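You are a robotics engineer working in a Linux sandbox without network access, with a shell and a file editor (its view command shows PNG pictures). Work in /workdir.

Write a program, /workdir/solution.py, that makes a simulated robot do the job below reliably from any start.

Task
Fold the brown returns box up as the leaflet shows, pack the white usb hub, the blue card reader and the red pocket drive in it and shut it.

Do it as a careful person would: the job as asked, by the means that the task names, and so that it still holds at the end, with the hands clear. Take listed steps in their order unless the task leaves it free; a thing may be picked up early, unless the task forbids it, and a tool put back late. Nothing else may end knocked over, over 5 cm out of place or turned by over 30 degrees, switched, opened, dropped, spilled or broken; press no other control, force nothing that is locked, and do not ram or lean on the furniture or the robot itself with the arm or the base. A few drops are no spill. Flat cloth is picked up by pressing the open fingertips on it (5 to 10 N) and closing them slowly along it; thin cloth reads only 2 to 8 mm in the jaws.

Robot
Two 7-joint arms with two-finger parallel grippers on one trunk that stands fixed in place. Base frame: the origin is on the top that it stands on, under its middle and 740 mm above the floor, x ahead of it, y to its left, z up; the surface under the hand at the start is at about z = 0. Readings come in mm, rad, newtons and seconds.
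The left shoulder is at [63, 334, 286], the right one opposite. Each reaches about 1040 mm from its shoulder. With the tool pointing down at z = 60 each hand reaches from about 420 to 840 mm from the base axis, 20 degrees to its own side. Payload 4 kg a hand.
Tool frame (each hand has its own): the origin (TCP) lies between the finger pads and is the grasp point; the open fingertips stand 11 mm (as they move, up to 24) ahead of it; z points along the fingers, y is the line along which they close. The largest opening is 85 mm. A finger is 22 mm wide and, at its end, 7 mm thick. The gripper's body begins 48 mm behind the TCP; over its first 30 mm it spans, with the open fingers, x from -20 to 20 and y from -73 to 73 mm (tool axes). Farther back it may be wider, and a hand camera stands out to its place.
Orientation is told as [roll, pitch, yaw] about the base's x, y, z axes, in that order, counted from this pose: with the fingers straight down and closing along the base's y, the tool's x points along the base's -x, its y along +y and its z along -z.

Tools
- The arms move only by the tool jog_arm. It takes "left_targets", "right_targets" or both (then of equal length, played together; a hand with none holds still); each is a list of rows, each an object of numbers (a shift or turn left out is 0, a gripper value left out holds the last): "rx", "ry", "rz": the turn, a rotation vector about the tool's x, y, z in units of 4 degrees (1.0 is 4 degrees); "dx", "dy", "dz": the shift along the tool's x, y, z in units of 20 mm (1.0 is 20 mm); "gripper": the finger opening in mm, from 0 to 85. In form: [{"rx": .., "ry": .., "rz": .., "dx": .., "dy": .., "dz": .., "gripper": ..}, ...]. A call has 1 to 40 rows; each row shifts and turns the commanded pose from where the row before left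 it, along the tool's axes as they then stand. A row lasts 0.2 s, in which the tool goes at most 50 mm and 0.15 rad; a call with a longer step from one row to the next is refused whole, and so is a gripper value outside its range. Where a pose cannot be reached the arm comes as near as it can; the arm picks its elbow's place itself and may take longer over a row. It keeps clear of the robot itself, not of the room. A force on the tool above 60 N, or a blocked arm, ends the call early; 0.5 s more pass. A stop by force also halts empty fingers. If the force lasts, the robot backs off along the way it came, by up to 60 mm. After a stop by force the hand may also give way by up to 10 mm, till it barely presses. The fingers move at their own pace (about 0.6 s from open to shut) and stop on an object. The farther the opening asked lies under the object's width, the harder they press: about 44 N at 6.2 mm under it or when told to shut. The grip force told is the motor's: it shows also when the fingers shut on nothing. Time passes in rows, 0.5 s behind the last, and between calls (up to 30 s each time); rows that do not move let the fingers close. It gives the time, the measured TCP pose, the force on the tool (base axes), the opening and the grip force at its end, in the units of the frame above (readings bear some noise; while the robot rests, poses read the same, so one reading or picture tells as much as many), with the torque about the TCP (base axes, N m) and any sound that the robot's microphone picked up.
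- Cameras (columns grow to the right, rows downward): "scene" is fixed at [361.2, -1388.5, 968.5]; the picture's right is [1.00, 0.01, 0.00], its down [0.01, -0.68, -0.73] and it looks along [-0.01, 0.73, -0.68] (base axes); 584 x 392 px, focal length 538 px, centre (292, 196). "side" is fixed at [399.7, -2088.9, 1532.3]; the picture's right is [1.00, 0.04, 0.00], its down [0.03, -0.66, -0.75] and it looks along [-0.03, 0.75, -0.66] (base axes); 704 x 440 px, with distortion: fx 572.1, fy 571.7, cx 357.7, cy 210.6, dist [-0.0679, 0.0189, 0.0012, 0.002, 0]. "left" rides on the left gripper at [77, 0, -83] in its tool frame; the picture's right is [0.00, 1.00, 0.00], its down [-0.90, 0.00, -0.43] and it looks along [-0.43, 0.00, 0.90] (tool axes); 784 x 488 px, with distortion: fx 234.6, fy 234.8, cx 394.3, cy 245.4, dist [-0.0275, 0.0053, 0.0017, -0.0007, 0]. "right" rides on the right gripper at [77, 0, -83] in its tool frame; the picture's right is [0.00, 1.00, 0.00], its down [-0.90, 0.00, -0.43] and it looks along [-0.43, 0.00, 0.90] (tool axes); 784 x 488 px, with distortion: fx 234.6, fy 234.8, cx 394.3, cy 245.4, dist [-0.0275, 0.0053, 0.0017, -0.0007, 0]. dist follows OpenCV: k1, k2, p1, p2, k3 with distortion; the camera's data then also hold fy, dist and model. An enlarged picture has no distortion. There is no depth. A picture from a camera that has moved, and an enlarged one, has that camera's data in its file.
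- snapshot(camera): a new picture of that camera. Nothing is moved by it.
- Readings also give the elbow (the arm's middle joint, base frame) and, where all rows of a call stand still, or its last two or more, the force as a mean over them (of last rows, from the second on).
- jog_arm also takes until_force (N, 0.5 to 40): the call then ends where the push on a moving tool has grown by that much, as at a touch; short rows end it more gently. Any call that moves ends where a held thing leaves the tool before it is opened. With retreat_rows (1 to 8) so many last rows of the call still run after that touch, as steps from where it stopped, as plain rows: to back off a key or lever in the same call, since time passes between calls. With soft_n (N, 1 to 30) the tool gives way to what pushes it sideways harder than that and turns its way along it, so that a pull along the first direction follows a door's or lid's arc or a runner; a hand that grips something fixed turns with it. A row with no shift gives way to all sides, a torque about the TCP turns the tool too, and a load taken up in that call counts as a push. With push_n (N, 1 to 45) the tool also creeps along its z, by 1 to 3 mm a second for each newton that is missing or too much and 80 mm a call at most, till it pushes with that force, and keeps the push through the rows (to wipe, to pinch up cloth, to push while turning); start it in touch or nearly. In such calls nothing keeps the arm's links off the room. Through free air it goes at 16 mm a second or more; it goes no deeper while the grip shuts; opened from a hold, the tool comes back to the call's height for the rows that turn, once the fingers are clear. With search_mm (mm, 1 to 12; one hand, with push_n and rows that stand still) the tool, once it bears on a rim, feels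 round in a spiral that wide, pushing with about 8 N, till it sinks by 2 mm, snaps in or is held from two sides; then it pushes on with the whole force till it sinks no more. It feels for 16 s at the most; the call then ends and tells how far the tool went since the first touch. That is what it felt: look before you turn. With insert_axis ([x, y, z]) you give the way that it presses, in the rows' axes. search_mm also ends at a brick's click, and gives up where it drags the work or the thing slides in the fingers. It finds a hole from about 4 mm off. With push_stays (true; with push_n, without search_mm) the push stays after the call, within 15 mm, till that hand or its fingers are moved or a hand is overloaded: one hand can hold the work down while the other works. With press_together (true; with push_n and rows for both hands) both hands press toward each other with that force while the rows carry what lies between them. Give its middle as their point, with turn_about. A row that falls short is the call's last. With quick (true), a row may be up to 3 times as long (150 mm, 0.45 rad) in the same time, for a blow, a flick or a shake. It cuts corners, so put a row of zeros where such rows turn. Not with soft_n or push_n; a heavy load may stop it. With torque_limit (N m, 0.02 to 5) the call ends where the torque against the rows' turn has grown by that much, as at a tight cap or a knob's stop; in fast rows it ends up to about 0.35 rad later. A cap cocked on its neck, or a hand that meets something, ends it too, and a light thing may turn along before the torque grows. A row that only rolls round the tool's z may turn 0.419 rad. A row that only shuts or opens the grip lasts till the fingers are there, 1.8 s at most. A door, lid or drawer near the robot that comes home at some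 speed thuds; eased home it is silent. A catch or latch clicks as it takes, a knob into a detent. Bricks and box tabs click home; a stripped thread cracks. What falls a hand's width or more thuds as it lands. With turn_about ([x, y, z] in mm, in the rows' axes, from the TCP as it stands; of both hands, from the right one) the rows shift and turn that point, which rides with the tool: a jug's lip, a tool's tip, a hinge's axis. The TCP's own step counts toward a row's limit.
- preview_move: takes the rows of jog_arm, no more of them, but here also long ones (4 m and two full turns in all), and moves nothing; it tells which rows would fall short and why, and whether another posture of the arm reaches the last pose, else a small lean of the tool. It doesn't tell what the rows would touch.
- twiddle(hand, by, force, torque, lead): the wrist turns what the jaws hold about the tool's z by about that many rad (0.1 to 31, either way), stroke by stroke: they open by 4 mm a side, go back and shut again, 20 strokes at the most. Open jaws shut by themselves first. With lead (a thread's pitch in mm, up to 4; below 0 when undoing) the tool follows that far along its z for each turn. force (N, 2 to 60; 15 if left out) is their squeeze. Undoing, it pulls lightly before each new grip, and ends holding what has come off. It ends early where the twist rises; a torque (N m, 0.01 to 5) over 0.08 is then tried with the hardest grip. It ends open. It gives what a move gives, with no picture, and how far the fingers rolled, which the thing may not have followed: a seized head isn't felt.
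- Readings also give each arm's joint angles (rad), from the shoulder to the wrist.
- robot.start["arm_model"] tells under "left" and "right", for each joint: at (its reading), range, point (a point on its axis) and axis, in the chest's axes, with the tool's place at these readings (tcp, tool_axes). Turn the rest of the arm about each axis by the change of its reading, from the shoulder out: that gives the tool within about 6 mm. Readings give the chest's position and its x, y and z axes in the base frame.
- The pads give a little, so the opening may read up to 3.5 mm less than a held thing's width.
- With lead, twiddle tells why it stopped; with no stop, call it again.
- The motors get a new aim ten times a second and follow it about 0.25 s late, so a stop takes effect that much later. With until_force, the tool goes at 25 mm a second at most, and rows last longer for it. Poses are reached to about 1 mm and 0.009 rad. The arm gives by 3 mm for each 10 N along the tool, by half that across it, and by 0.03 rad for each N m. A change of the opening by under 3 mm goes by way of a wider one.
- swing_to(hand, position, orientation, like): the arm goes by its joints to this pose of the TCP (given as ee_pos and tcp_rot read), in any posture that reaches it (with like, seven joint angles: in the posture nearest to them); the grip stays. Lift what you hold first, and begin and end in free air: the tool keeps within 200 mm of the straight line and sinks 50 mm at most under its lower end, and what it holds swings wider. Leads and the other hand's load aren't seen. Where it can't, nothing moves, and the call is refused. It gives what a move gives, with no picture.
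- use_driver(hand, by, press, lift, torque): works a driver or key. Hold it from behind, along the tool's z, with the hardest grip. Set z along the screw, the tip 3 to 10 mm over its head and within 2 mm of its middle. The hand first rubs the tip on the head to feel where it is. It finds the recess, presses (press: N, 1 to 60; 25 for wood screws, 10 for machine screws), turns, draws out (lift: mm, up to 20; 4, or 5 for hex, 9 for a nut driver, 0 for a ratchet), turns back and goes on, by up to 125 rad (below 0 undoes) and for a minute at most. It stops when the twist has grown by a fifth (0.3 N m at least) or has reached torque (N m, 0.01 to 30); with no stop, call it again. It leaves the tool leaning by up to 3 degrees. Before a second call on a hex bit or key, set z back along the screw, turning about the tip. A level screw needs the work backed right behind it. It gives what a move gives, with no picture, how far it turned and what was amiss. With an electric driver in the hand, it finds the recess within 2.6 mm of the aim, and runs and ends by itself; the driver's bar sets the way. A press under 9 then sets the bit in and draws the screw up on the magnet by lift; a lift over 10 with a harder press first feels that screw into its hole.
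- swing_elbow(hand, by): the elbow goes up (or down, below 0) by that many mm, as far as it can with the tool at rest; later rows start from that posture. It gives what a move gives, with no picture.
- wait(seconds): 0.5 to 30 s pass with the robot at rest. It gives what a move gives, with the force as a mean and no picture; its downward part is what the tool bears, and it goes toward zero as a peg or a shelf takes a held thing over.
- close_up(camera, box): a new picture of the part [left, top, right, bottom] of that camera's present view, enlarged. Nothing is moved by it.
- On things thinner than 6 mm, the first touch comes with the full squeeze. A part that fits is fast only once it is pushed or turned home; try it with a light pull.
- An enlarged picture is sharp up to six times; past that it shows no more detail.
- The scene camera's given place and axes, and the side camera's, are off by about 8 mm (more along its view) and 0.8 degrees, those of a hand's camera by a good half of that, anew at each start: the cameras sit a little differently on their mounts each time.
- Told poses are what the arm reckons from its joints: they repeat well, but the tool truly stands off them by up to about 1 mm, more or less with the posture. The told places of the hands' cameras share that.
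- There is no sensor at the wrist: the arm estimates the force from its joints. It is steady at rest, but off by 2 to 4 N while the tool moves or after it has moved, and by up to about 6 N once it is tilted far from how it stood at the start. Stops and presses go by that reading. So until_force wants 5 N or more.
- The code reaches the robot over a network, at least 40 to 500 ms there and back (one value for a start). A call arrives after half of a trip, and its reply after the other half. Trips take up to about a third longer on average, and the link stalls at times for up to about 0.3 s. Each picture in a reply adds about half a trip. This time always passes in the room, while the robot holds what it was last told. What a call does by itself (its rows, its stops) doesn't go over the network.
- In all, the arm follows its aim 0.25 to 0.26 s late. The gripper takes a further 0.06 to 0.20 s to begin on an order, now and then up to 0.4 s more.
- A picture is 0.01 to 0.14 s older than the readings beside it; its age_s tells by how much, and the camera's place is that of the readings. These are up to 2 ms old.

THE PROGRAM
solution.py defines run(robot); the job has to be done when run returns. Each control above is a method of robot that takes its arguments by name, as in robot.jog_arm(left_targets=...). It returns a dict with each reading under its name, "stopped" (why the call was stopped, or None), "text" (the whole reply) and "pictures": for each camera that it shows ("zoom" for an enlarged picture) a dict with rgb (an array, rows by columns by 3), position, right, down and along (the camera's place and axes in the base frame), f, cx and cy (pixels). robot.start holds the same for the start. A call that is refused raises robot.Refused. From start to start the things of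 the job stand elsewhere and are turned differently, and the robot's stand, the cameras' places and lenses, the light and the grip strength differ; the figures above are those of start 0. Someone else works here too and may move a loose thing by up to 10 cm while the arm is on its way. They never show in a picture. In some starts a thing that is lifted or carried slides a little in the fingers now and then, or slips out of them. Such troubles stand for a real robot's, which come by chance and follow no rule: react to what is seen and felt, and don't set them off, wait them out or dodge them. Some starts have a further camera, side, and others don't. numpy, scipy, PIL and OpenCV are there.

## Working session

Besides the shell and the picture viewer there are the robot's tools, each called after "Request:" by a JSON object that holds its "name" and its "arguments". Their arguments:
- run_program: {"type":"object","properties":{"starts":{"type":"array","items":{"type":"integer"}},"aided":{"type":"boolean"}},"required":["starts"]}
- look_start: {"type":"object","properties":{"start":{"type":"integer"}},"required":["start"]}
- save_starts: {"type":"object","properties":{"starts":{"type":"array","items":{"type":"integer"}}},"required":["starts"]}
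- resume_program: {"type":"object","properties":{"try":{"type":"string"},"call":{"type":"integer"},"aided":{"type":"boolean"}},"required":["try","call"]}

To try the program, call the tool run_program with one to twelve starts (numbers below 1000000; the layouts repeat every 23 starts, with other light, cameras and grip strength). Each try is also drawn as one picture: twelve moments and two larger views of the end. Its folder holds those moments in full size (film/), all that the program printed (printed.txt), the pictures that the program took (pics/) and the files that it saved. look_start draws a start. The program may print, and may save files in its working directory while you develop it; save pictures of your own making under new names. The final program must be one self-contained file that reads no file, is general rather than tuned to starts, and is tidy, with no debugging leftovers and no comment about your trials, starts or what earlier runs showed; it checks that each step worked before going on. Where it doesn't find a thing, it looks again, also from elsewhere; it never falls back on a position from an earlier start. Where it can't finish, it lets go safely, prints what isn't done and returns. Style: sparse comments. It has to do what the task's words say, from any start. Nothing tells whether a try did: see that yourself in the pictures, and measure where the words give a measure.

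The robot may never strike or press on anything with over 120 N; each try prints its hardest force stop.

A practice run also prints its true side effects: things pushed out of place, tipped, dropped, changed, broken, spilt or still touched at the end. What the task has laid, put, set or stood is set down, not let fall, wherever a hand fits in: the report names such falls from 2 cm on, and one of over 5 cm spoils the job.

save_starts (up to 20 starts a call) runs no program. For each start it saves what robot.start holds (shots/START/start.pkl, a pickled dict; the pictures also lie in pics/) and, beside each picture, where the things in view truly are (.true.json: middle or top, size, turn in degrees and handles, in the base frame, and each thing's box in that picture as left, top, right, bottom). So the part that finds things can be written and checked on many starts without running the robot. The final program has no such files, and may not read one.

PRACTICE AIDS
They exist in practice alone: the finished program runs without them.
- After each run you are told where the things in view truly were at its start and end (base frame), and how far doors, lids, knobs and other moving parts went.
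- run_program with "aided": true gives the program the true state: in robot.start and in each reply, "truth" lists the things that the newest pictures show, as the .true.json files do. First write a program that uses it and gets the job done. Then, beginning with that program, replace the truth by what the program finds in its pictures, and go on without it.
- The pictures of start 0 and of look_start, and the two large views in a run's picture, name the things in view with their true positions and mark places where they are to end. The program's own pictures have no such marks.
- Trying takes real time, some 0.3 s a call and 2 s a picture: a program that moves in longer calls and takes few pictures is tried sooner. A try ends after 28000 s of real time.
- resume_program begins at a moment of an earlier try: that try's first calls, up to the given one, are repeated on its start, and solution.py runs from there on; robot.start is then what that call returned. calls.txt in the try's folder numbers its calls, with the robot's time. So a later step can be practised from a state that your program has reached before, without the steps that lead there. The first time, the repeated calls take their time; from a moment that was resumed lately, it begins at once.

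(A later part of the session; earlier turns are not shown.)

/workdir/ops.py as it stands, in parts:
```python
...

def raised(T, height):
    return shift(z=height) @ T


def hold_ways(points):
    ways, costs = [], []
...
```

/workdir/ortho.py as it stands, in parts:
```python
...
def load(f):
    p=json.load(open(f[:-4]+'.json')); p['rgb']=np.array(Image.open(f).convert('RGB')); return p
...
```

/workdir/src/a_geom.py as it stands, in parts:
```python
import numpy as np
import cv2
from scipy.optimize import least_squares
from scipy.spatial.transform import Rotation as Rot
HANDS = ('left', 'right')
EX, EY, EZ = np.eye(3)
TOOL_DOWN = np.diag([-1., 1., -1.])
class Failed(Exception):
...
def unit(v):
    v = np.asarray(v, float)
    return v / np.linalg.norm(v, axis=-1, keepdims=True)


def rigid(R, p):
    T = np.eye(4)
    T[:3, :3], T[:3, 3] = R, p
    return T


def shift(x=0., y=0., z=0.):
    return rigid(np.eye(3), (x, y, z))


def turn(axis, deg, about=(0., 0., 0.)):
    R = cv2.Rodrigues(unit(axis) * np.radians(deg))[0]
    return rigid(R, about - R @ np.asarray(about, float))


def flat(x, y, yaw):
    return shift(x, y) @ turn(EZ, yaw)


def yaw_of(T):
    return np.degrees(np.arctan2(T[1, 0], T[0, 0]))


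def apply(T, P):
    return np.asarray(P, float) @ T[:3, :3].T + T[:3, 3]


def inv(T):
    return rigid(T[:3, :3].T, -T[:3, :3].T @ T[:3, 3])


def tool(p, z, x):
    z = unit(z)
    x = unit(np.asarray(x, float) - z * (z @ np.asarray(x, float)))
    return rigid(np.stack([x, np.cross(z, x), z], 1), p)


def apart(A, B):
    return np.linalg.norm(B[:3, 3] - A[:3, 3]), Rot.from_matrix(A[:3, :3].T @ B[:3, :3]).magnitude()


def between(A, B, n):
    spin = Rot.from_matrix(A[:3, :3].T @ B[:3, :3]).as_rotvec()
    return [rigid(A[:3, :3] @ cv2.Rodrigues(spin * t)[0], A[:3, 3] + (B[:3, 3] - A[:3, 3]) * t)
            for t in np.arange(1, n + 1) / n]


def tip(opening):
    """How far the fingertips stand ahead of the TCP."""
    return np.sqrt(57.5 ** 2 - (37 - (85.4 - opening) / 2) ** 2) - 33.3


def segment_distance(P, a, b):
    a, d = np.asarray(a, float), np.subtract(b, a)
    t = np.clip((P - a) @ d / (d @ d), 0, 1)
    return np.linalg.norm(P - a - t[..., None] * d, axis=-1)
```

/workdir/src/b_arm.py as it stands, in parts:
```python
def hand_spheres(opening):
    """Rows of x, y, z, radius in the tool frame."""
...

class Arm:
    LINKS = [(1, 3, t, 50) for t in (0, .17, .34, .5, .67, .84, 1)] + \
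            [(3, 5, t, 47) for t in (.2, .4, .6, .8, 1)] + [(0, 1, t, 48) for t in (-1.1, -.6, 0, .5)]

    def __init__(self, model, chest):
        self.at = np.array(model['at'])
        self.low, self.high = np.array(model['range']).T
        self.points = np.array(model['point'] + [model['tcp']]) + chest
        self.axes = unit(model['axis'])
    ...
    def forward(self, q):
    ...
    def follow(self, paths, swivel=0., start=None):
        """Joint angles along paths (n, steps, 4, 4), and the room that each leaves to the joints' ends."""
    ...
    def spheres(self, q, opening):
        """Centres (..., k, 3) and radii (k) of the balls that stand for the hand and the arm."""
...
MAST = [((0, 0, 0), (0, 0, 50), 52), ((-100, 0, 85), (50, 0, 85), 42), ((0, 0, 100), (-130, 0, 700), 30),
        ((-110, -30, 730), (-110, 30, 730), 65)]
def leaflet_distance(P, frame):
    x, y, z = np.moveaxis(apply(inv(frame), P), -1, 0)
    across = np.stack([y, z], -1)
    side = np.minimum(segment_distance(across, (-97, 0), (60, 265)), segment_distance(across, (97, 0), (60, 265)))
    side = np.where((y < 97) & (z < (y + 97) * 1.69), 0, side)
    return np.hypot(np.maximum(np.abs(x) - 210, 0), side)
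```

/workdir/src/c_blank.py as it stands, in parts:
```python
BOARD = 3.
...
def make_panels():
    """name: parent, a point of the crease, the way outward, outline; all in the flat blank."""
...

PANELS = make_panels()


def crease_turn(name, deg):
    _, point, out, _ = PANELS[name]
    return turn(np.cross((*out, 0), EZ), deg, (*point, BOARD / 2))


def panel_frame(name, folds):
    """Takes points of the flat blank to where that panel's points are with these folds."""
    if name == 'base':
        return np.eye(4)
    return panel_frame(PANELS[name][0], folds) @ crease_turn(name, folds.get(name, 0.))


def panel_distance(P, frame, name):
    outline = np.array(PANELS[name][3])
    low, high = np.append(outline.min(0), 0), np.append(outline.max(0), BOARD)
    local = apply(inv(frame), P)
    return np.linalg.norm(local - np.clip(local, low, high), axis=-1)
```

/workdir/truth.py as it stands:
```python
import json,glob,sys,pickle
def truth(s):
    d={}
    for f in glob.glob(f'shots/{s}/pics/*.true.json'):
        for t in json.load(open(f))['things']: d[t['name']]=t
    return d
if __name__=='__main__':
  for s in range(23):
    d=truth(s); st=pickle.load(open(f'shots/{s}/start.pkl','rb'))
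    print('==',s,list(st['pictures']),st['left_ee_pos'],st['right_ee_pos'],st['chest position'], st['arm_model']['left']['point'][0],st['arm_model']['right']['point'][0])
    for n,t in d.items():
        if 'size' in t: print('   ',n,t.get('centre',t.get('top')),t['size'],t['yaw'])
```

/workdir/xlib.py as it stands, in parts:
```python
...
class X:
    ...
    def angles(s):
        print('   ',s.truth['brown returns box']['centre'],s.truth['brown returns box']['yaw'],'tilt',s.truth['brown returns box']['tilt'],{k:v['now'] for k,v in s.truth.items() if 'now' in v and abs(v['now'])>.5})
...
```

```bash
cd /workdir
cat > src/e_folds.py <<'EOF'


def leaning(tilt, azimuth, spin=0):
    """Tool axes with the body leaning toward the azimuth; with no spin, the camera is on its upper side."""
    return turn(EZ, azimuth) @ turn(EY, tilt) @ rigid(TOOL_DOWN, (0, 0, 0)) @ turn(EZ, spin)


def touching(point, axes, toward, opening=0):
    """Pose in which the part of the fingertips that is farthest in the given direction lies at the point."""
    d = axes[:3, :3].T @ toward
    corner = np.where(np.abs(d[:2]) > .02, np.sign(d[:2]), 0) * (11, opening / 2 + 7)
    return shift(*point) @ axes @ shift(-corner[0], -corner[1], -tip(opening))


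def crease_frame(name, along):
    """On the crease of the flat panel: x outward, z up."""
    _, point, out, _ = PANELS[name]
    place = np.where(out, point, along)
    return shift(*place, BOARD / 2) @ turn(EZ, np.degrees(np.arctan2(out[1], out[0])))


def presses(points):
    """Ways for shut fingers onto these points of the flat blank, and what speaks against each."""
    choices = [(0, 0, s) for s in range(0, 360, 90)] + [(t, a, 0) for t in (15, 30, 45) for a in range(0, 360, 30)] + \
              [(30, a, 180) for a in range(0, 360, 30)]
    poses = [touching((*point, BOARD), leaning(*choice), -EZ) for choice in choices for point in points]
    return [[raised(T, 45) @ shift(z=-55), T] for T in poses], [c[0] / 3 + i for c in choices for i in range(len(points))]


def wall_grips(alongs, leans):
    """Ways onto the double front wall, and what speaks against each."""
    poses = [shift(along, -78.2, 54) @ turn(EY, lean) @ leaning(0, 0, spin) @ shift(z=8 + .25 * abs(lean))
             for along in alongs for lean in leans for spin in (0, 180)]
    return [[T @ shift(z=-75), T] for T in poses], [abs(T[0, 3]) / 15 for T in poses]


class Scoop:
    """Poses, in a crease's frame, that raise a flat panel: one finger lifts its edge by friction, the other gets
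    under it and pushes it round."""
    OPENING, LIFT = 40, 9.

    def __init__(self, length, spin, first, lean=15, outside=10):
        self.length, self.spin, self.first, self.lean, self.outside = length, spin, first, lean, outside
        self.half = self.OPENING / 2 + 3.5
        self.lifted = np.degrees(self.LIFT / length)
        self.roll = np.degrees((self.LIFT - 1.5) / (2 * self.half))

    def pose(self, angle, radius, finger, depth, yaw=0., roll=0., lean=0.):
        point = apply(turn(-EY, angle), (radius, 0, -BOARD / 2)) + EY * finger * self.first * self.half
        return shift(*point) @ turn(EY, lean) @ turn(EX, roll * self.first) @ turn(EZ, yaw * self.first) @ \
            shift(11, -finger * self.first * self.half, tip(self.OPENING) - depth) @ leaning(0, 0, self.spin)

    def at_edge(self, inset):
        return self.pose(0, self.length - inset, 1, 0, 5)

    def lift(self, inset):
        radius = self.length - inset
        way = [self.pose(self.lifted * t, radius, 1, 0, 5, self.roll * max(0, t * 1.2 - .2)) for t in (.17, .6, 1)]
        return way + [self.pose(self.lifted, radius, 1, 0, 0, self.roll),
                      self.pose(self.lifted, radius, -1, self.LIFT - 1.5, -4, self.roll)]

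    def push(self, angle, inset=0.):
        t = np.clip((angle - self.lifted) / 25, 0, 1)
        depth = np.interp(angle, (45, 70), (self.LIFT - 1.5, 13))
        if angle + self.lean >= 90:
            return self.pose(angle, self.length - depth, -1, 0, lean=self.lean)
        radius = self.length - inset * np.interp(angle, (25, 55), (1, 0))
        return self.pose(angle, radius, -1, depth, -4 * (1 - t), self.roll * (1 - t), self.lean * t)

    def angle(self, T):
        """How far the panel is round while the hand pushes it in this pose."""
        x, _, z = min((apply(T, (c, 0, tip(self.OPENING))) for c in (-11, 11)), key=lambda p: p[0])
        return np.degrees(np.arctan2(z, x) + BOARD / 2 / np.hypot(x, z))

    def outline(self, last):
        way = [self.at_edge(-self.outside), self.lift(0)[-1]] + [self.push(a) for a in (40, (40 + last) / 2, last)]
        return [raised(way[0], 110)] + way + [raised(way[-1], 90)]


class Fold:
    """A step that one hand does while the other holds the box; its poses are in the box's frame."""
    opening, hold_opening, force, costs, panels = Scoop.OPENING, 0, 30, 0., ()

    def prepare(self, folds, variants, holds):
        """Keeps the holds that leave room for the panels and for the working hand."""
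        self.folds, self.variants = dict(folds), variants
        self.ways = np.array([self.outline(v) for v in variants])
        self.costs = np.resize(self.costs, len(variants))
        holds, costs = map(np.array, holds)
        (A, r), (B, s) = placed_spheres(self.ways, self.opening), placed_spheres(holds, self.hold_opening)
        pairs = np.array([np.minimum(sphere_gap(B[:, -1], s, a.reshape(-1, 3), np.resize(r, a.size // 3)),
                                     sphere_gap(B[:, 0], s, a[[0, -1]].reshape(-1, 3), np.tile(r, 2))) for a in A])
        pairs = np.minimum(pairs - 8, panel_gap(B, s, PANELS, np.eye(4), folds).min(1))
        keep = pairs.max(0) > 3
        self.holds, self.hold_costs, self.pairs = holds[keep], costs[keep], pairs[:, keep]

    def done(self, folds):
        return folds[self.name] >= self.least


class EdgeFold(Fold):
    """Bends a panel well past its angle, since the crease springs back."""

    def __init__(self, name, folds):
        self.name = name
        kind, s = (name, 0) if name == 'flap' else name
        self.length, alongs, self.last, self.most, self.pause, self.least, rest, points = {
            'side': (53.5, (20, -10), 144, 150, 10, 83, 88, [(-s * 30, y) for y in (30, 60, -30)]),
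            'wing': (45, (229,), 153, 168, 10, 89, 92, [(-s * 40, 220), (-s * 60, 220), (-s * 30, 160), (-s * 30, 265)]),
            'flap': (43.8, (0, 30, -30), 120, 135, 2, 58, 68, [(0, 200), (0, 170), (40, 190), (-40, 190)])}[kind]
        self.result = {name: rest, **{('ear', s, e): -20 for e in (-1, 1) if kind == 'side'}}
        self.prepare(folds, [(crease_frame(name, along), Scoop(self.length, spin, first))
                             for along in alongs for spin in (0, 180) for first in (1, -1)], presses(points))

    def outline(self, variant):
        frame, scoop = variant
        return [frame @ T for T in scoop.outline(self.last)]


class EarFold(Fold):
    opening, force, costs, last, least = 45, 18, (0, 4, 4), 145, 70

    def __init__(self, name, folds):
        self.name, self.result = name, {name: 85}
        _, s, e = name
        self.prepare(folds, [(spin, slant) for spin in (1, -1) for slant in (0, 15, -15)],
                     presses([(-s * 40, -e * 30), (0, 108), (0, 170), (0, 240), (0, -108), (0, -165)]))

    def way(self, variant, folds, angles):
        (spin, slant), (_, s, e) = variant, self.name
        grip = turn(EZ, slant, (s * 131, e * 122, 0)) @ tool((s * (131 + tip(3)), e * 122, BOARD / 2), -s * EX, spin * EY)
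        side = min(folds['side', s], 88)
        return [panel_frame(self.name, {('side', s): side, self.name: a}) @ grip for a in angles]

    def outline(self, variant):
        way = self.way(variant, self.folds, (-20, 30, 70, 105, self.last, 90))
        return [way[0] @ shift(z=-80)] + way + [way[-1] @ shift(z=-80)]


class FrontRaise(Fold):
    name, least, result = 'front', 30, {'front': 45, 'rim': 15, 'inner': 5}
    top = shift(0, 3) @ crease_frame('inner', 0)

    def __init__(self, folds):
        self.prepare(folds, [Scoop(55.2, spin, first, 5) for spin in (0, 180) for first in (1, -1)],
                     presses([(0, 20), (0, 0), (0, 35)]))

    def raising(self, scoop, wall):
        P = self.top[:3, 3]
        return shift(*apply(crease_turn('front', wall), P) - P) @ self.top @ scoop.push(wall + 45)

    def outline(self, scoop):
        way = [self.top @ T for T in scoop.outline(45)[:4]] + [self.raising(scoop, a) for a in (45, 85, 20)]
        return way + [raised(way[-1], 70)]


class FrontRoll(Fold):
    name, opening, force, last, result = 'rim', 0, 24, 155, {'front': 51, 'rim': 56, 'inner': 35}

    def __init__(self, folds):
        self.prepare(folds, [0, 180], presses([(0, 150), (0, 108), (0, 200), (0, 250)]))

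    def rolling(self, spin, roll, front=90):
        rim = min(.8 * roll, 90)
        wall = panel_frame('inner', {'front': front, 'rim': rim, 'inner': roll - rim})
        axes = turn(-EX, np.interp(roll, (90, 160), (-5, 12))) @ leaning(0, -90, spin)
        gap = 11 * abs(axes[:3, 0] @ wall[:3, 2])
        P = apply(wall, (0, -141.2 - np.interp(roll, (45, 90, 180), (34, 39, 44)), -gap))
        return shift(*P) @ axes @ shift(z=-tip(self.opening))

    def outline(self, spin):
        way = [shift(0, -45) @ self.rolling(spin, 15, 30), self.rolling(spin, 15, 30)]
        way += [self.rolling(spin, roll) for roll in (45, 90, 135, self.last)]
        return [raised(way[0], 70)] + way + [shift(0, 15, 100) @ way[-1]]

    def done(self, folds):
        return folds['rim'] + folds['inner'] > 70


class FrontPinch(Fold):
    name, opening, force, result = 'inner', 85, 24, {'front': 90, 'rim': 82, 'inner': 98}
    # the outer fingertip's y and z, the opening, the lean
    RAISE = [(-140, 36, 85, 30), (-115, 36, 85, 30), (-98, 45, 85, 30), (-82, 48, 85, 35)]
    CLOSE = [(-82, 48, width, 35) for width in (74, 63, 52, 40)]
    DOWN = [(-82, 42, 40, 18), (-82, 38, 40, 0), (-82, 29, 35, 0), (-82, 20, 29, 0), (-82, 9, 26, 0)]
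    SHUT = [(-85, 13, 28, -7), (-85, 13, 20, -5), (-84, 13, 14, -2), (-83, 13, 0, 0), (-83, 13, 0, 3), (-83, 13, 0, 0)]

    def __init__(self, folds):
        self.prepare(folds, [0, 180], presses([(0, 150), (0, 200), (0, 250)]))

    def astride(self, spin, y, z, opening, lean):
        width = max(opening, 9)
        return shift(0, y, z) @ turn(EX, lean) @ shift(0, width / 2, tip(width)) @ leaning(0, 0, spin)

    def outline(self, spin):
        way = [self.astride(spin, *step) for step in (self.RAISE[0], self.RAISE[-1], self.DOWN[1], self.SHUT[0])]
        return [raised(way[0], 80)] + way + [raised(way[-1], 110)]

    def done(self, folds):
        return folds['front'] > 84 and folds['rim'] + folds['inner'] > 170


class LidRaise(Fold):
    name, hold_opening, result = 'back', 30, {'back': 45, 'lid': 17}

    def __init__(self, folds):
        self.prepare(folds, [(crease_frame('back', along), Scoop(207.8, spin, first, outside=32))
                             for along in (0, 45, -45) for spin in (0, 180) for first in (1, -1)],
                     wall_grips((0, 45, -45), (0, 25, -25, 45, -45)))

    def pushing(self, variant, lid):
        frame, scoop = variant
        return raised(frame, 53.1) @ Scoop(153.2, scoop.spin, scoop.first).push(90 + lid)

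    def outline(self, variant):
        frame, scoop = variant
        way = [frame @ T for T in scoop.outline(90)[:-1]] + [self.pushing(variant, 30)]
        return way + [shift(0, 45, 70) @ frame @ scoop.push(50)]

    def done(self, folds):
        return folds['back'] + folds['lid'] > 50


class LidShut(Fold):
    """One hand pushes the lid down; the other first keeps the box from sliding, then guides the flap in."""
    name, result = 'lid', {'back': 88, 'lid': 93, 'flap': 86}

    def __init__(self, folds):
        stops = [touching((0, -84, 35), turn(EY, roll) @ leaning(tilt, -90, spin), EY)
                 for tilt in (22, 32) for roll in (0, 20, -20) for spin in (0, 180)]
        self.prepare(folds, [(spin, lean) for spin in (0, 180) for lean in (10, 25)],
                     ([[shift(0, -25, 70) @ T, shift(0, 26, 35) @ T, T] for T in stops], np.zeros(len(stops))))

    def pushing(self, variant, total):
        spin, lean = variant
        lid = np.interp(total, (0, 76, 124, 200), (0, 22, 34, 110))
        frame = panel_frame('lid', {'back': total - lid, 'lid': lid})
        axes = leaning(np.interp(total, (60, 170), (lean + 10, lean - 5)), 90, spin)
        radius = np.interp(total, (90, 125, 135, 157), (128, 110, 110, 70))
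        return touching(apply(frame, (0, 134.6 + radius, 0)), axes, frame[:3, 2], self.opening)

    def outline(self, variant):
        way = [self.pushing(variant, total) for total in (45, 90, 124, 150, 180)]
        return [raised(way[0], 70)] + way + [raised(way[-1], 90)]

    def done(self, folds):
        return folds['back'] + folds['lid'] > 177


def leaflet_steps():
    makers = [partial(EdgeFold, ('side', s)) for s in (1, -1)]
    makers += [partial(EarFold, ('ear', s, e)) for e in (-1, 1) for s in (1, -1)]
    makers += [FrontRaise, FrontRoll, FrontPinch]
    makers += [partial(EdgeFold, name) for name in (('wing', 1), ('wing', -1), 'flap')] + [LidRaise, LidShut]
    folds, steps = dict(FLAT), []
    for make in makers:
        steps.append(make(folds))
        folds.update(steps[-1].result)
    return steps
EOF
python3 - <<'EOF'
s=open('src/a_geom.py').read()
s=s.replace("import numpy as np\nimport cv2\n","import re\nfrom functools import partial\n\nimport cv2\nimport numpy as np\n")
s=s.replace('''def yaw_of(T):''','''def raised(T, height):
    return shift(z=height) @ T


def yaw_of(T):''')
s+='''

def block_distance(P, frame, low, high):
    local = apply(inv(frame), P)
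    return np.linalg.norm(local - np.clip(local, low, high), axis=-1)


def sphere_gap(A, r, B, s):
    """Least gap between each set of balls A (..., k, 3) and the balls B (n, 3)."""
    far = np.sum(A * A, -1)[..., None] + np.sum(B * B, -1) - 2 * A @ B.T
    return (np.sqrt(np.maximum(far, 0)) - r[:, None] - s).min((-1, -2))


def other(hand):
    return HANDS[hand == 'left']
'''
open('src/a_geom.py','w').write(s)
s=open('src/b_arm.py').read()
s=s.replace('''class Arm:''','''def placed_spheres(poses, opening):
    balls = hand_spheres(opening)
    return balls[:, :3] @ poses[..., :3, :3].swapaxes(-1, -2) + poses[..., None, :3, 3], balls[:, 3]


class Arm:''')
open('src/b_arm.py','w').write(s)
s=open('src/c_blank.py').read()
s=s.replace("PANELS = make_panels()\n","PANELS = make_panels()\nFLAT = dict.fromkeys(PANELS, 0.)\n")
a=s.index("def panel_distance")
s=s[:a]+'''def panel_gap(C, r, names, box, folds, fingers=False):
    """Least gap between a hand's balls (..., k, 3) and the panels; the fingers count only if asked for."""
    counted = r > (0 if fingers else 20)
    gap = np.full(C.shape[:-2], 99.)
    for name in names:
        outline = np.array(PANELS[name][3])
        distance = block_distance(C[..., counted, :], box @ panel_frame(name, folds),
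                                  np.append(outline.min(0), 0), np.append(outline.max(0), BOARD))
        gap = np.minimum(gap, (distance - r[counted]).min(-1) + (-10 if fingers else 15))
    return gap


def outline_points(folds):
    """Points along the edges of all panels."""
    points = []
    for name, (*_, outline) in PANELS.items():
        for a, b in zip(outline, outline[1:] + outline[:1]):
            edge = np.linspace((*a, 0), (*b, 0), 1 + int(np.hypot(*np.subtract(a, b)) / 45), endpoint=False)
            points.append(apply(panel_frame(name, folds), edge))
    return np.concatenate(points)


# length, width, height, and the item's place in the box
ITEMS = {'red pocket drive': (85, 50, 16, (-39, -6)), 'blue card reader': (70, 42, 17, (45, -6)),
         'white usb hub': (95, 32, 18, (0, 50))}


def item_distance(P, name, frame):
    length, width, height, _ = ITEMS[name]
    return block_distance(P, frame, (-length / 2, -width / 2, 0), (length / 2, width / 2, height))
'''
open('src/c_blank.py','w').write(s)
EOF
cat > src/d_cell.py <<'EOF'


SAFE = 25


class Cell:
    """The robot, with what is known of the room around it."""

    def __init__(self, robot):
        self.robot = robot
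        self.state = dict(robot.start)
        self.arms = {h: Arm(robot.start['arm_model'][h], robot.start['chest position']) for h in HANDS}
        self.aim = {h: self.pose(h) for h in HANDS}
        self.asked = dict.fromkeys(HANDS, 85)
        self.table = self.wall = self.leaflet = self.box = None
        self.folds, self.items = dict(FLAT), {}
        self.clicks = 0

    def note(self, reply):
        self.state.update(reply)
        self.clicks += reply['text'].count('click')
        return reply

    def pose(self, hand):
        R = Rot.from_euler('xyz', self.state[hand + '_tcp_rot']).as_matrix() @ TOOL_DOWN
        return rigid(R, self.state[hand + '_ee_pos'])

    def joints(self, hand):
        return np.array(self.state[hand + '_joint angles'])

    def force(self, hand):
        return np.array(self.state[hand + '_ft_force'])

    def opening(self, hand):
        return self.state[hand + '_opening']

    def rows(self, hand, way):
        rows = []
        for a, b in zip([self.aim[hand]] + way, way):
            d = inv(a) @ b
            values = [*d[:3, 3] / 20, *np.degrees(Rot.from_matrix(d[:3, :3]).as_rotvec()) / 4]
            rows.append(dict(zip(('dx', 'dy', 'dz', 'rx', 'ry', 'rz'), map(float, values))))
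        return rows

    def attempt(self, hand, way, opening=None, pace=(30, .12), holding=False, **options):
        """Takes the hand through the poses; tells why it stopped early, if it did."""
        way, steps, grips = list(way), [], []
        for i, (a, b) in enumerate(zip([self.aim[hand]] + way, way)):
            length, angle = apart(a, b)
            part = between(a, b, max(1, int(np.ceil(max(length / pace[0], angle / pace[1])))))
            steps += part
            grips += [None if opening is None else float(np.resize(opening, len(way))[i])] * len(part)
        while steps:
            rows = self.rows(hand, steps[:40])
            for row, grip in zip(rows, grips):
                if grip is not None and grip != self.asked[hand] or grip is not None and row is rows[0]:
                    row['gripper'] = self.asked[hand] = grip
            reply = self.note(self.robot.jog_arm(**{hand + '_targets': rows}, **options))
            stopped = reply['stopped'] or ('out of reach' if 'out of reach' in reply['text'] else None)
            self.aim[hand] = self.pose(hand) if stopped or 'push_n' in options else steps[len(rows) - 1]
            if stopped and (holding or 'left the tool' not in stopped):
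                return stopped
            if stopped:
                done = max(0, int(re.search(r'row (\d+)', stopped + ' row 2').group(1)) - 1)
                return self.attempt(hand, steps[done:], None if opening is None else grips[done:], pace, **options)
            steps, grips = steps[40:], grips[40:]

    def move(self, hand, way, *args, **options):
        stopped = self.attempt(hand, way, *args, **options)
        if stopped:
            raise Failed('the %s hand was stopped: %s' % (hand, stopped[:80]))

    def grip(self, hand, opening):
        if opening != self.asked[hand]:
            self.move(hand, [self.aim[hand]], opening)
        return self.opening(hand)

    def wait(self, seconds):
        self.note(self.robot.wait(seconds=float(seconds)))

    def touch(self, hand, T, beyond=6):
        """Comes down onto what lies under the pose; tells how much higher than expected it is."""
        self.move(hand, [raised(T, 25), raised(T, 5)])
        if not self.attempt(hand, [raised(T, -beyond)], pace=(1.5, .1), until_force=5):
            raise Failed('nothing felt under the %s hand' % hand)
        return self.pose(hand)[2, 3] - T[2, 3]

    def press(self, hand, force, stays=True):
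        down = self.aim[hand][:3, :3].T @ -EZ
        return self.attempt(hand, [self.aim[hand]] * 8, push_n=force, push_stays=stays, insert_axis=down.tolist())

    def leave(self, hand, height=45):
        T = raised(self.pose(hand), height)
        self.move(hand, [T, T @ shift(z=-55)])

    def swing(self, hand, T, q):
        turned = Rot.from_matrix(T[:3, :3] @ TOOL_DOWN).as_euler('xyz')
        try:
            reply = self.note(self.robot.swing_to(hand=hand, position=T[:3, 3].tolist(), orientation=turned.tolist(),
                                                  like=q.tolist()))
        except self.robot.Refused:
            P, _, R = self.arms[hand].forward(np.linspace(self.joints(hand), q, 9)[1:-1])
            return self.move(hand, [rigid(r, p) for r, p in zip(R, P[:, 7])] + [T])
        self.aim[hand] = self.pose(hand) if reply['stopped'] else T
        if reply['stopped']:
            raise Failed('the %s arm was stopped on its way' % hand)

    def room_gap(self, hand, C, r):
        """Least gap between an arm's balls and the table, the wall, the leaflet and the robot's own stand."""
        C, r = C[..., :-4, :], r[:-4]
        own = self.arms[hand].base
        gaps = [segment_distance(C, a, b) - r - size for a, b, size in MAST]
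        gaps += [segment_distance(C[..., :16, :], own, own + 290 * EZ) - r[:16] - 60, (C[..., 2] - r + 15)[..., r > 20]]
        if self.wall is not None:
            gaps.append(self.wall[1] - C[..., :2] @ self.wall[0] - r)
        if self.leaflet is not None:
            gaps.append(leaflet_distance(C, self.leaflet) - r)
        return np.min([gap.min(-1) for gap in gaps], 0)

    def mutual(self, hand, Q, opening, other_q=None, other_opening=None):
        if other_q is None:
            other_q, other_opening = self.joints(other(hand)), self.opening(other(hand))
        return sphere_gap(*self.arms[hand].spheres(Q, opening), *self.arms[other(hand)].spheres(other_q, other_opening))

    def free_space(self, hand, Q):
        """Least gap between the arm at the joint angles Q and everything else."""
        C, r = self.arms[hand].spheres(Q, self.opening(hand))
        gaps = [self.room_gap(hand, C, r), self.mutual(hand, Q, self.opening(hand)) - 8, (C[..., :16, 2] - r[:16]).min(-1) - 25]
        if self.box is not None:
            gaps.append(panel_gap(C[..., :16, :], r[:16], PANELS, self.box, self.folds, fingers=True))
        return np.min(gaps, 0)

    def rate(self, hand, ways, opening, panels=(), swivels=(0, -.6, .6)):
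        """Joint angles and margin in mm for each way, once for each place of the elbow."""
        paths = np.concatenate([ways] * len(swivels))
        Q, room = self.arms[hand].follow(paths, np.repeat(swivels, len(ways)))
        margin = np.minimum(room * 150, 35)
        good = margin > 0
        if good.any():
            C, r = self.arms[hand].spheres(Q[good], opening)
            gap = np.minimum(self.room_gap(hand, C, r), panel_gap(C[..., :16, :], r[:16], panels, self.box, self.folds))
            margin[good] = np.minimum(margin[good], gap.min(1))
        return Q, margin - np.repeat(np.abs(swivels), len(ways)) * 3

    def can_swing(self, hand, a, b):
        """Whether the way by the joints from a to b is free, or at least nowhere tighter than at its ends."""
        length = np.abs(b - a)[:6].max() + np.abs(b - a)[6] / 4
        t = np.linspace(0, 1, 4 + int(length / .07))
        Q = a + (b - a) * t[:, None]
        tcp = self.arms[hand].forward(Q)[0][:, 7]
        if tcp[:, 2].min() < min(tcp[0, 2], tcp[-1, 2]) - 35 or segment_distance(tcp, tcp[0], tcp[-1] + 1e-3).max() > 150:
            return False
        gap = self.free_space(hand, Q)
        needed = np.minimum(SAFE, np.minimum(gap[0] + 40 * length * t, gap[-1] + 40 * length * (1 - t)))
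        return bool((gap > needed - 3).all())

    def route(self, hand, a, b):
        """Postures between a and b, from two trees that grow toward each other; None if none are found."""
        if self.can_swing(hand, a, b):
            return []
        arm, rng = self.arms[hand], np.random.default_rng(1)
        trees = [[[a]], [[b]]]
        for i in range(900):
            mine, theirs = trees[i % 2], trees[1 - i % 2]
            branch = mine[rng.integers(len(mine)) * (rng.random() < .7)]
            q = branch[-1] + ((b, a)[i % 2] - branch[-1]) * rng.uniform(0, .7, 7) * rng.integers(2)
            q = q + rng.normal(0, rng.uniform(0, .1 + i / 2500), 7)
            P, _, R = arm.forward(q[None])
            Q, room = arm.follow(rigid(R[0], P[0, 7] + EZ * rng.uniform(0, 200))[None, None], start=q)
            q = Q[0, 0]
            if room[0] < .08 or self.free_space(hand, Q[0])[0] < SAFE + 10 or not self.can_swing(hand, branch[-1], q):
                continue
            mine.append(branch + [q])
            for rest in sorted(theirs, key=lambda r: np.abs(r[-1] - q).max() + len(r) / 3)[:3]:
                if self.can_swing(hand, q, rest[-1]):
                    way = (mine[-1] + rest[::-1])[::-1 if i % 2 else 1]
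                    for k in range(len(way) - 2, 0, -1):
                        if self.can_swing(hand, way[k - 1], way[k + 1]):
                            del way[k]
                    return way[1:-1]

    def travel(self, hand, T, q, alone=False):
        """Goes to the pose T in the posture q by a free way, for which the other arm may have to draw back."""
        vias = self.route(hand, self.joints(hand), q)
        if vias is None and not alone:
            self.make_way(other(hand), np.linspace(self.joints(hand), q, 8), 150)
            vias = self.route(hand, self.joints(hand), q)
        if vias is None:
            raise Failed('no free way for the %s hand' % hand)
        for via in vias:
            P, _, R = self.arms[hand].forward(via[None])
            self.swing(hand, rigid(R[0], P[0, 7]), via)
        self.swing(hand, T, q)

    def make_way(self, hand, postures, wanted=50, points=np.zeros((0, 3))):
        """Takes the hand to a near place that is clear of these postures of the other arm, and of these points."""
        arm, here = self.arms[hand], self.pose(hand)
        D, s = self.arms[other(hand)].spheres(np.array(postures), 85)
        D, s = np.vstack([D.reshape(-1, 3), points]), np.append(np.tile(s, len(postures)), np.zeros(len(points)))
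        if sphere_gap(*arm.spheres(self.joints(hand), 85), D, s) > wanted * .6:
            return
        upright = tool(here[:3, 3], -EZ, here[:3, 0] + here[:3, 2] * 1e-3)
        goals = [turn(EZ, angle, arm.base) @ shift(*unit(here[:3, 3] * (1, 1, 0) - arm.base) * out + EZ * z) @ T
                 for angle in range(-90, 91, 15) for out in (-250, -120, 0, 120) for z in (40, 160, 280) for T in (here, upright)]
        Q, room = arm.follow(np.array([between(here, T, 4) for T in goals]), start=self.joints(hand))
        Q = Q[:, -1]
        gap = np.minimum(sphere_gap(*arm.spheres(Q, 85), D, s), wanted)
        safe = np.minimum(self.free_space(hand, Q), room * 200)
        merit = np.where(safe > 15, gap + np.minimum(safe, 45) - 10 * np.abs(Q - self.joints(hand)).max(1), -1e3)
        best = np.argmax(merit)
        if merit[best] < -100:
            raise Failed('the %s hand cannot make way' % hand)
        self.travel(hand, goals[best], Q[best], alone=True)

    def travel_both(self, goals):
        first = max(HANDS, key=lambda h: self.mutual(h, goals[h][1], self.opening(h)))
        self.make_way(other(first), [goals[first][1]], 30)
        self.travel(first, *goals[first])
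        self.travel(other(first), *goals[other(first)], alone=True)

    def choose(self, ways, opening, panels=(), costs=0., hands=HANDS):
        """The best of the ways for one hand: its merit, the hand, the way's number and the joint angles along it."""
        best = None
        for hand in hands:
            Q, margin = self.rate(hand, ways, opening, panels)
            merit = margin - 2 * np.abs(Q[:, 0] - self.joints(hand)).max(1) - np.resize(costs, len(Q))
            for i in np.nonzero(margin > 3)[0][np.argsort(-merit[margin > 3])][:8]:
                stand = self.arms[other(hand)].base
                C, r = self.arms[hand].spheres(Q[i], opening)
                free = (segment_distance(C, stand, stand + 290 * EZ) - r).min() > 75
                if free and (best is None or merit[i] > best[0]):
                    best = merit[i], hand, i % len(ways), Q[i]
        return best

    def begin(self, hand, T, Q, opening, points=np.zeros((0, 3))):
        """Clears the way Q of the other arm and goes to its first pose T."""
        self.make_way(other(hand), Q, points=points)
        self.grip(hand, opening)
        self.travel(hand, T, Q[0])
EOF
cat > src/f_plan.py <<'EOF'


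def bent_paths(a, b, middle, count, spread):
    """Paths on the table from the pose a to the pose b: first the straight one, then bent ones."""
    a, b = (np.append(apply(T, middle)[:2], yaw_of(T)) for T in (a, b))
    rng, t = np.random.default_rng(0), np.linspace(0, 1, 13)[:, None]
    for i in range(count):
        d = b - a
        d[2] = (d[2] + 180) % 360 - 180
        if i % 2 and abs(d[2]) > 100:
            d[2] -= 360 * np.sign(d[2])
        bulge = rng.normal(0, spread * min(1, 3 * i / count), (2, 3)) * (1, 1, .2)
        poses = a + d * t + bulge[0] * np.sin(np.pi * t) + bulge[1] * np.sin(2 * np.pi * t) / 3
        yield np.array([flat(*p) @ shift(*-middle) for p in poses])


def placed(frames, points):
    return points @ frames[..., :3, :3].swapaxes(-1, -2) + frames[..., None, :3, 3]


class Planner(Cell):
    """Finds where the box has to lie for the hands to get at it, and how it gets there."""

    def team(self, fold, box, enough=99):
        """Best choice for a fold: margin, working hand, variant, its joint angles, the hold and its joint angles."""
        top, best = -99, (-99,)
        for hand in HANDS:
            Q, margin = self.rate(hand, box @ fold.ways, fold.opening)
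            some = np.argsort(np.resize(fold.costs, len(Q)) - margin)[:8]
            some = some[margin[some] > 0]
            variant = some % len(fold.ways)
            bound = np.minimum(margin[some, None], fold.pairs[variant])
            price = fold.costs[variant, None] + fold.hold_costs
            order = np.argsort(-(bound - price).max(0, initial=-99), kind='stable')
            for batch in np.array_split(order, 1 + len(order) // 40):
                if best[0] > enough or (bound - price)[:, batch].max(initial=-99) <= top:
                    break
                H, room = self.rate(other(hand), box @ fold.holds[batch], fold.hold_opening)
                holds = np.resize(batch, len(H))
                least = np.minimum(bound[:, holds], room)
                hope = (least - price[:, holds]).max(0)
                for j in np.argsort(-hope)[:30]:
                    if hope[j] <= top or room[j] <= 0 or best[0] > enough:
                        break
                    gaps = [self.mutual(hand, Q[some][:, ends], fold.opening, H[j, k], fold.hold_opening).min(1)
                            for ends, k in ((slice(None), -1), ([0, -1], 0), ([-2], -2))]
                    gap = np.minimum(least[:, j], np.min(gaps, 0) - 8)
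                    merit = gap - price[:, holds[j]] - np.maximum(0, 12 - gap)
                    k = np.argmax(merit)
                    if merit[k] > top and gap[k] > 0:
                        top, best = merit[k], (gap[k], hand, variant[k], Q[some[k]], fold.holds[holds[j]], H[j])
        return best

    def table_gap(self, P):
        frame, half = self.table
        return (half - np.abs(apply(inv(frame), P)[..., :2])).min(-1)

    def stand_gap(self, P):
        gaps = [segment_distance(P, a, b) - size for a, b, size in MAST]
        return np.min(gaps + [np.linalg.norm(P[..., :2] - arm.base[:2], axis=-1) - 60 for arm in self.arms.values()], 0)

    def box_gap(self, boxes, points, overhang=0, slips_under=False):
        """Least gap between the box in these places and what is around it; flat card slips under the robot."""
        P = placed(boxes, points)
        stand = self.stand_gap(P) + 999 * (slips_under & (points[:, 2] < 2))
        return np.min([leaflet_distance(P, self.leaflet), stand, self.wall[1] - P[..., :2] @ self.wall[0],
                       self.table_gap(P) + overhang], (0, -1))

    def places(self, step=40, angle=15):
        frame, half = self.table
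        return np.array([frame @ flat(x, y, yaw) @ shift(0, -60) for x in np.arange(150 - half[0], half[0] - 140, step)
                         for y in np.arange(150 - half[1], half[1] - 140, step) for yaw in range(0, 360, angle)])

    def distance(self, a, b):
        return np.linalg.norm(apply(a, (0, 70, 0)) - apply(b, (0, 70, 0))) + 150 * apart(a, b)[1]

    def place_for(self, steps, start):
        """A place near the start that suits as many of the next steps as can be, and their number."""
        for grid in (40, 15), (23, 9):
            places = self.places(*grid)
            alive = [(35, T) for T in places[self.box_gap(places, outline_points(steps[0].folds)) > 12]]
            for count, fold in enumerate(steps):
                points = outline_points(fold.folds)
                rated = [(min(m, self.team(fold, T, 20)[0]), T) for m, T in alive if self.box_gap(T, points) > 12]
                good = [r for r in rated if r[0] >= (12 if count else min(12, max(r[0] for r in rated)))]
                if not good or good[0][0] < 4:
                    break
                alive = good
            else:
                count = len(steps)
            if count:
                return max(alive, key=lambda r: min(r[0], 22) - self.distance(start, r[1]) / 60)[1], count
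        raise Failed('no place where the hands can fold the %s' % (steps[0].name,))

    def plan(self, steps):
        """The box's place for each step."""
        places = [self.box]
        while len(places) <= len(steps):
            place, count = self.place_for(steps[len(places) - 1:], places[-1])
            places += [place] * count
        return places[1:]

    def box_paths(self, start, goal, folds, slides, count=6):
        """Ways for the box that keep it clear, the shortest first."""
        points = outline_points(folds)
        gaps = partial(self.box_gap, points=points, overhang=90, slips_under=slides)
        need = np.minimum(20, np.minimum(gaps(start) - 3 + 5 * np.arange(13), gaps(goal) - 3 + 5 * np.arange(13)[::-1]))
        found = []
        for path in bent_paths(start, goal, (points.min(0) + points.max(0)) * (.5, .5, 0), 900, 160):
            lack = np.maximum(0, need - gaps(path)).max()
            found.append((lack, sum(map(self.distance, path, path[1:])), path))
            if sum(f[0] == 0 for f in found) >= 2 * count or found[0][0] == 0 and count == 1:
                break
        found.sort(key=lambda f: f[:2])
        if found[0][0] > 15:
            raise Failed('no free way for the box')
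        return [path for lack, _, path in found[:count] if lack <= found[0][0] + 2]
EOF
cat > off.py <<'EOF'
import glob,pickle,time,sys
exec(''.join(open(f).read() for f in sorted(glob.glob('/workdir/src/*.py'))))
np.set_printoptions(precision=1,suppress=True,linewidth=200)
from truth import truth
class Fake:
    def __init__(s,n): s.start=pickle.load(open(f'/workdir/shots/{n}/start.pkl','rb'))
LFAM=(1,4,5,8,9,10,14,16,21)
def uv(u,v): return (u+v)/2**.5,(v-u)/2**.5
def fl(t): return flat(*t['centre'][:2],t['yaw'])
def xyy(T): return (round(T[0,3]),round(T[1,3]),round(yaw_of(T)))
def job(n,cls=None):
    x=(cls or Planner)(Fake(n)); t=truth(n); x.leaflet=fl(t['box leaflet']); x.box=fl(t['brown returns box'])
    x.items={k:fl(t[k]) for k in ITEMS if k in t}
    x.wall=(np.array([1,0.]),645) if n in LFAM else (unit([1,1]),435)
    x.table=(flat(280,200,90) if n in LFAM else flat(*uv(400,74),-45),np.array([640,346.]))
    return x
EOF
cat > t.py <<'EOF'
from off import *
t=time.time(); steps=leaflet_steps(); print('steps',time.time()-t,[len(f.holds) for f in steps],[int(f.pairs.max()) for f in steps])
for n in map(int,sys.argv[1:]):
    x=job(n); t=time.time()
    try: P=x.plan(steps)
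    except Failed as e: print(n,e); continue
    print(n,'%.0fs'%(time.time()-t),end=' '); last=x.box
    for f,p in zip(steps,P):
        if p is not last:
            try: L='%.0f'%sum(map(x.distance,*(lambda w:(w,w[1:]))(x.box_paths(last,p,f.folds,f.folds['inner']<90)[0])))
            except Failed: L='NOWAY'
            print(' |',L,xyy(p),end=' ')
        last=p; b=x.team(f,p); print('%d%s'%(b[0],b[1][0]),end=' ')
    print(flush=True)
EOF
export OMP_NUM_THREADS=1 OPENBLAS_NUM_THREADS=1; (timeout 500 python3 t.py 22 0 12 > /tmp/o22.txt 2>&1 &  timeout 500 python3 t.py 1 4 16 > /tmp/o1.txt 2>&1; wait); cat /tmp/o22.txt /tmp/o1.txt
```

```text
steps 0.5808486938476562 [105, 102, 195, 195, 187, 185, 49, 149, 143, 144, 144, 131, 28, 12] [59, 37, 64, 64, 64, 64, 30, 64, 64, 59, 33, 48, 43, 50]
22 56s  | 263 (430, -489, 45) 35r 28r 33r 35r 35r 12r 25r 35r 33r 13l  | 300 (262, -363, 15) 19l 26l 29l 33l 
0 8s  | 282 (430, -546, 45) 26r 32r 33r 35r 35r 30r  | NOWAY (273, -310, -150) 30l 14l 35l 33r 29r 33r 32r 25r 
12 81s  | 418 (476, -419, 90) 13l 30r 21r 35r 20r 35r 22r 35r 21r 32l 31r  | 202 (439, -364, 60) 35l 32l 25l 
steps 0.565209150314331 [105, 102, 195, 195, 187, 185, 49, 149, 143, 144, 144, 131, 28, 12] [59, 37, 64, 64, 64, 64, 30, 64, 64, 59, 33, 48, 43, 50]
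1 20s  | 932 (398, 592, 135) 35l 24l 35l 14l 35l 22l  | NOWAY (398, -212, 45) 21r 29r 13r 25l 18l 28r 31l 12l 
4 43s  | 587 (358, -212, 45) 35r  | 156 (416, -170, 90) 30r 33r 35r 33l 25l  | 716 (258, -194, -105) 30l 33l 19l 33r 29l  | 244 (260, -72, -165) 35r 32r 21r 
16 60s  | 290 (252, -148, 15) 31r 30l 31r  | 190 (358, -212, 45) 21r 29l 33l 30r 35r 35r 26r 22l  | 57 (398, -252, 45) 25r 32l 28l 
```

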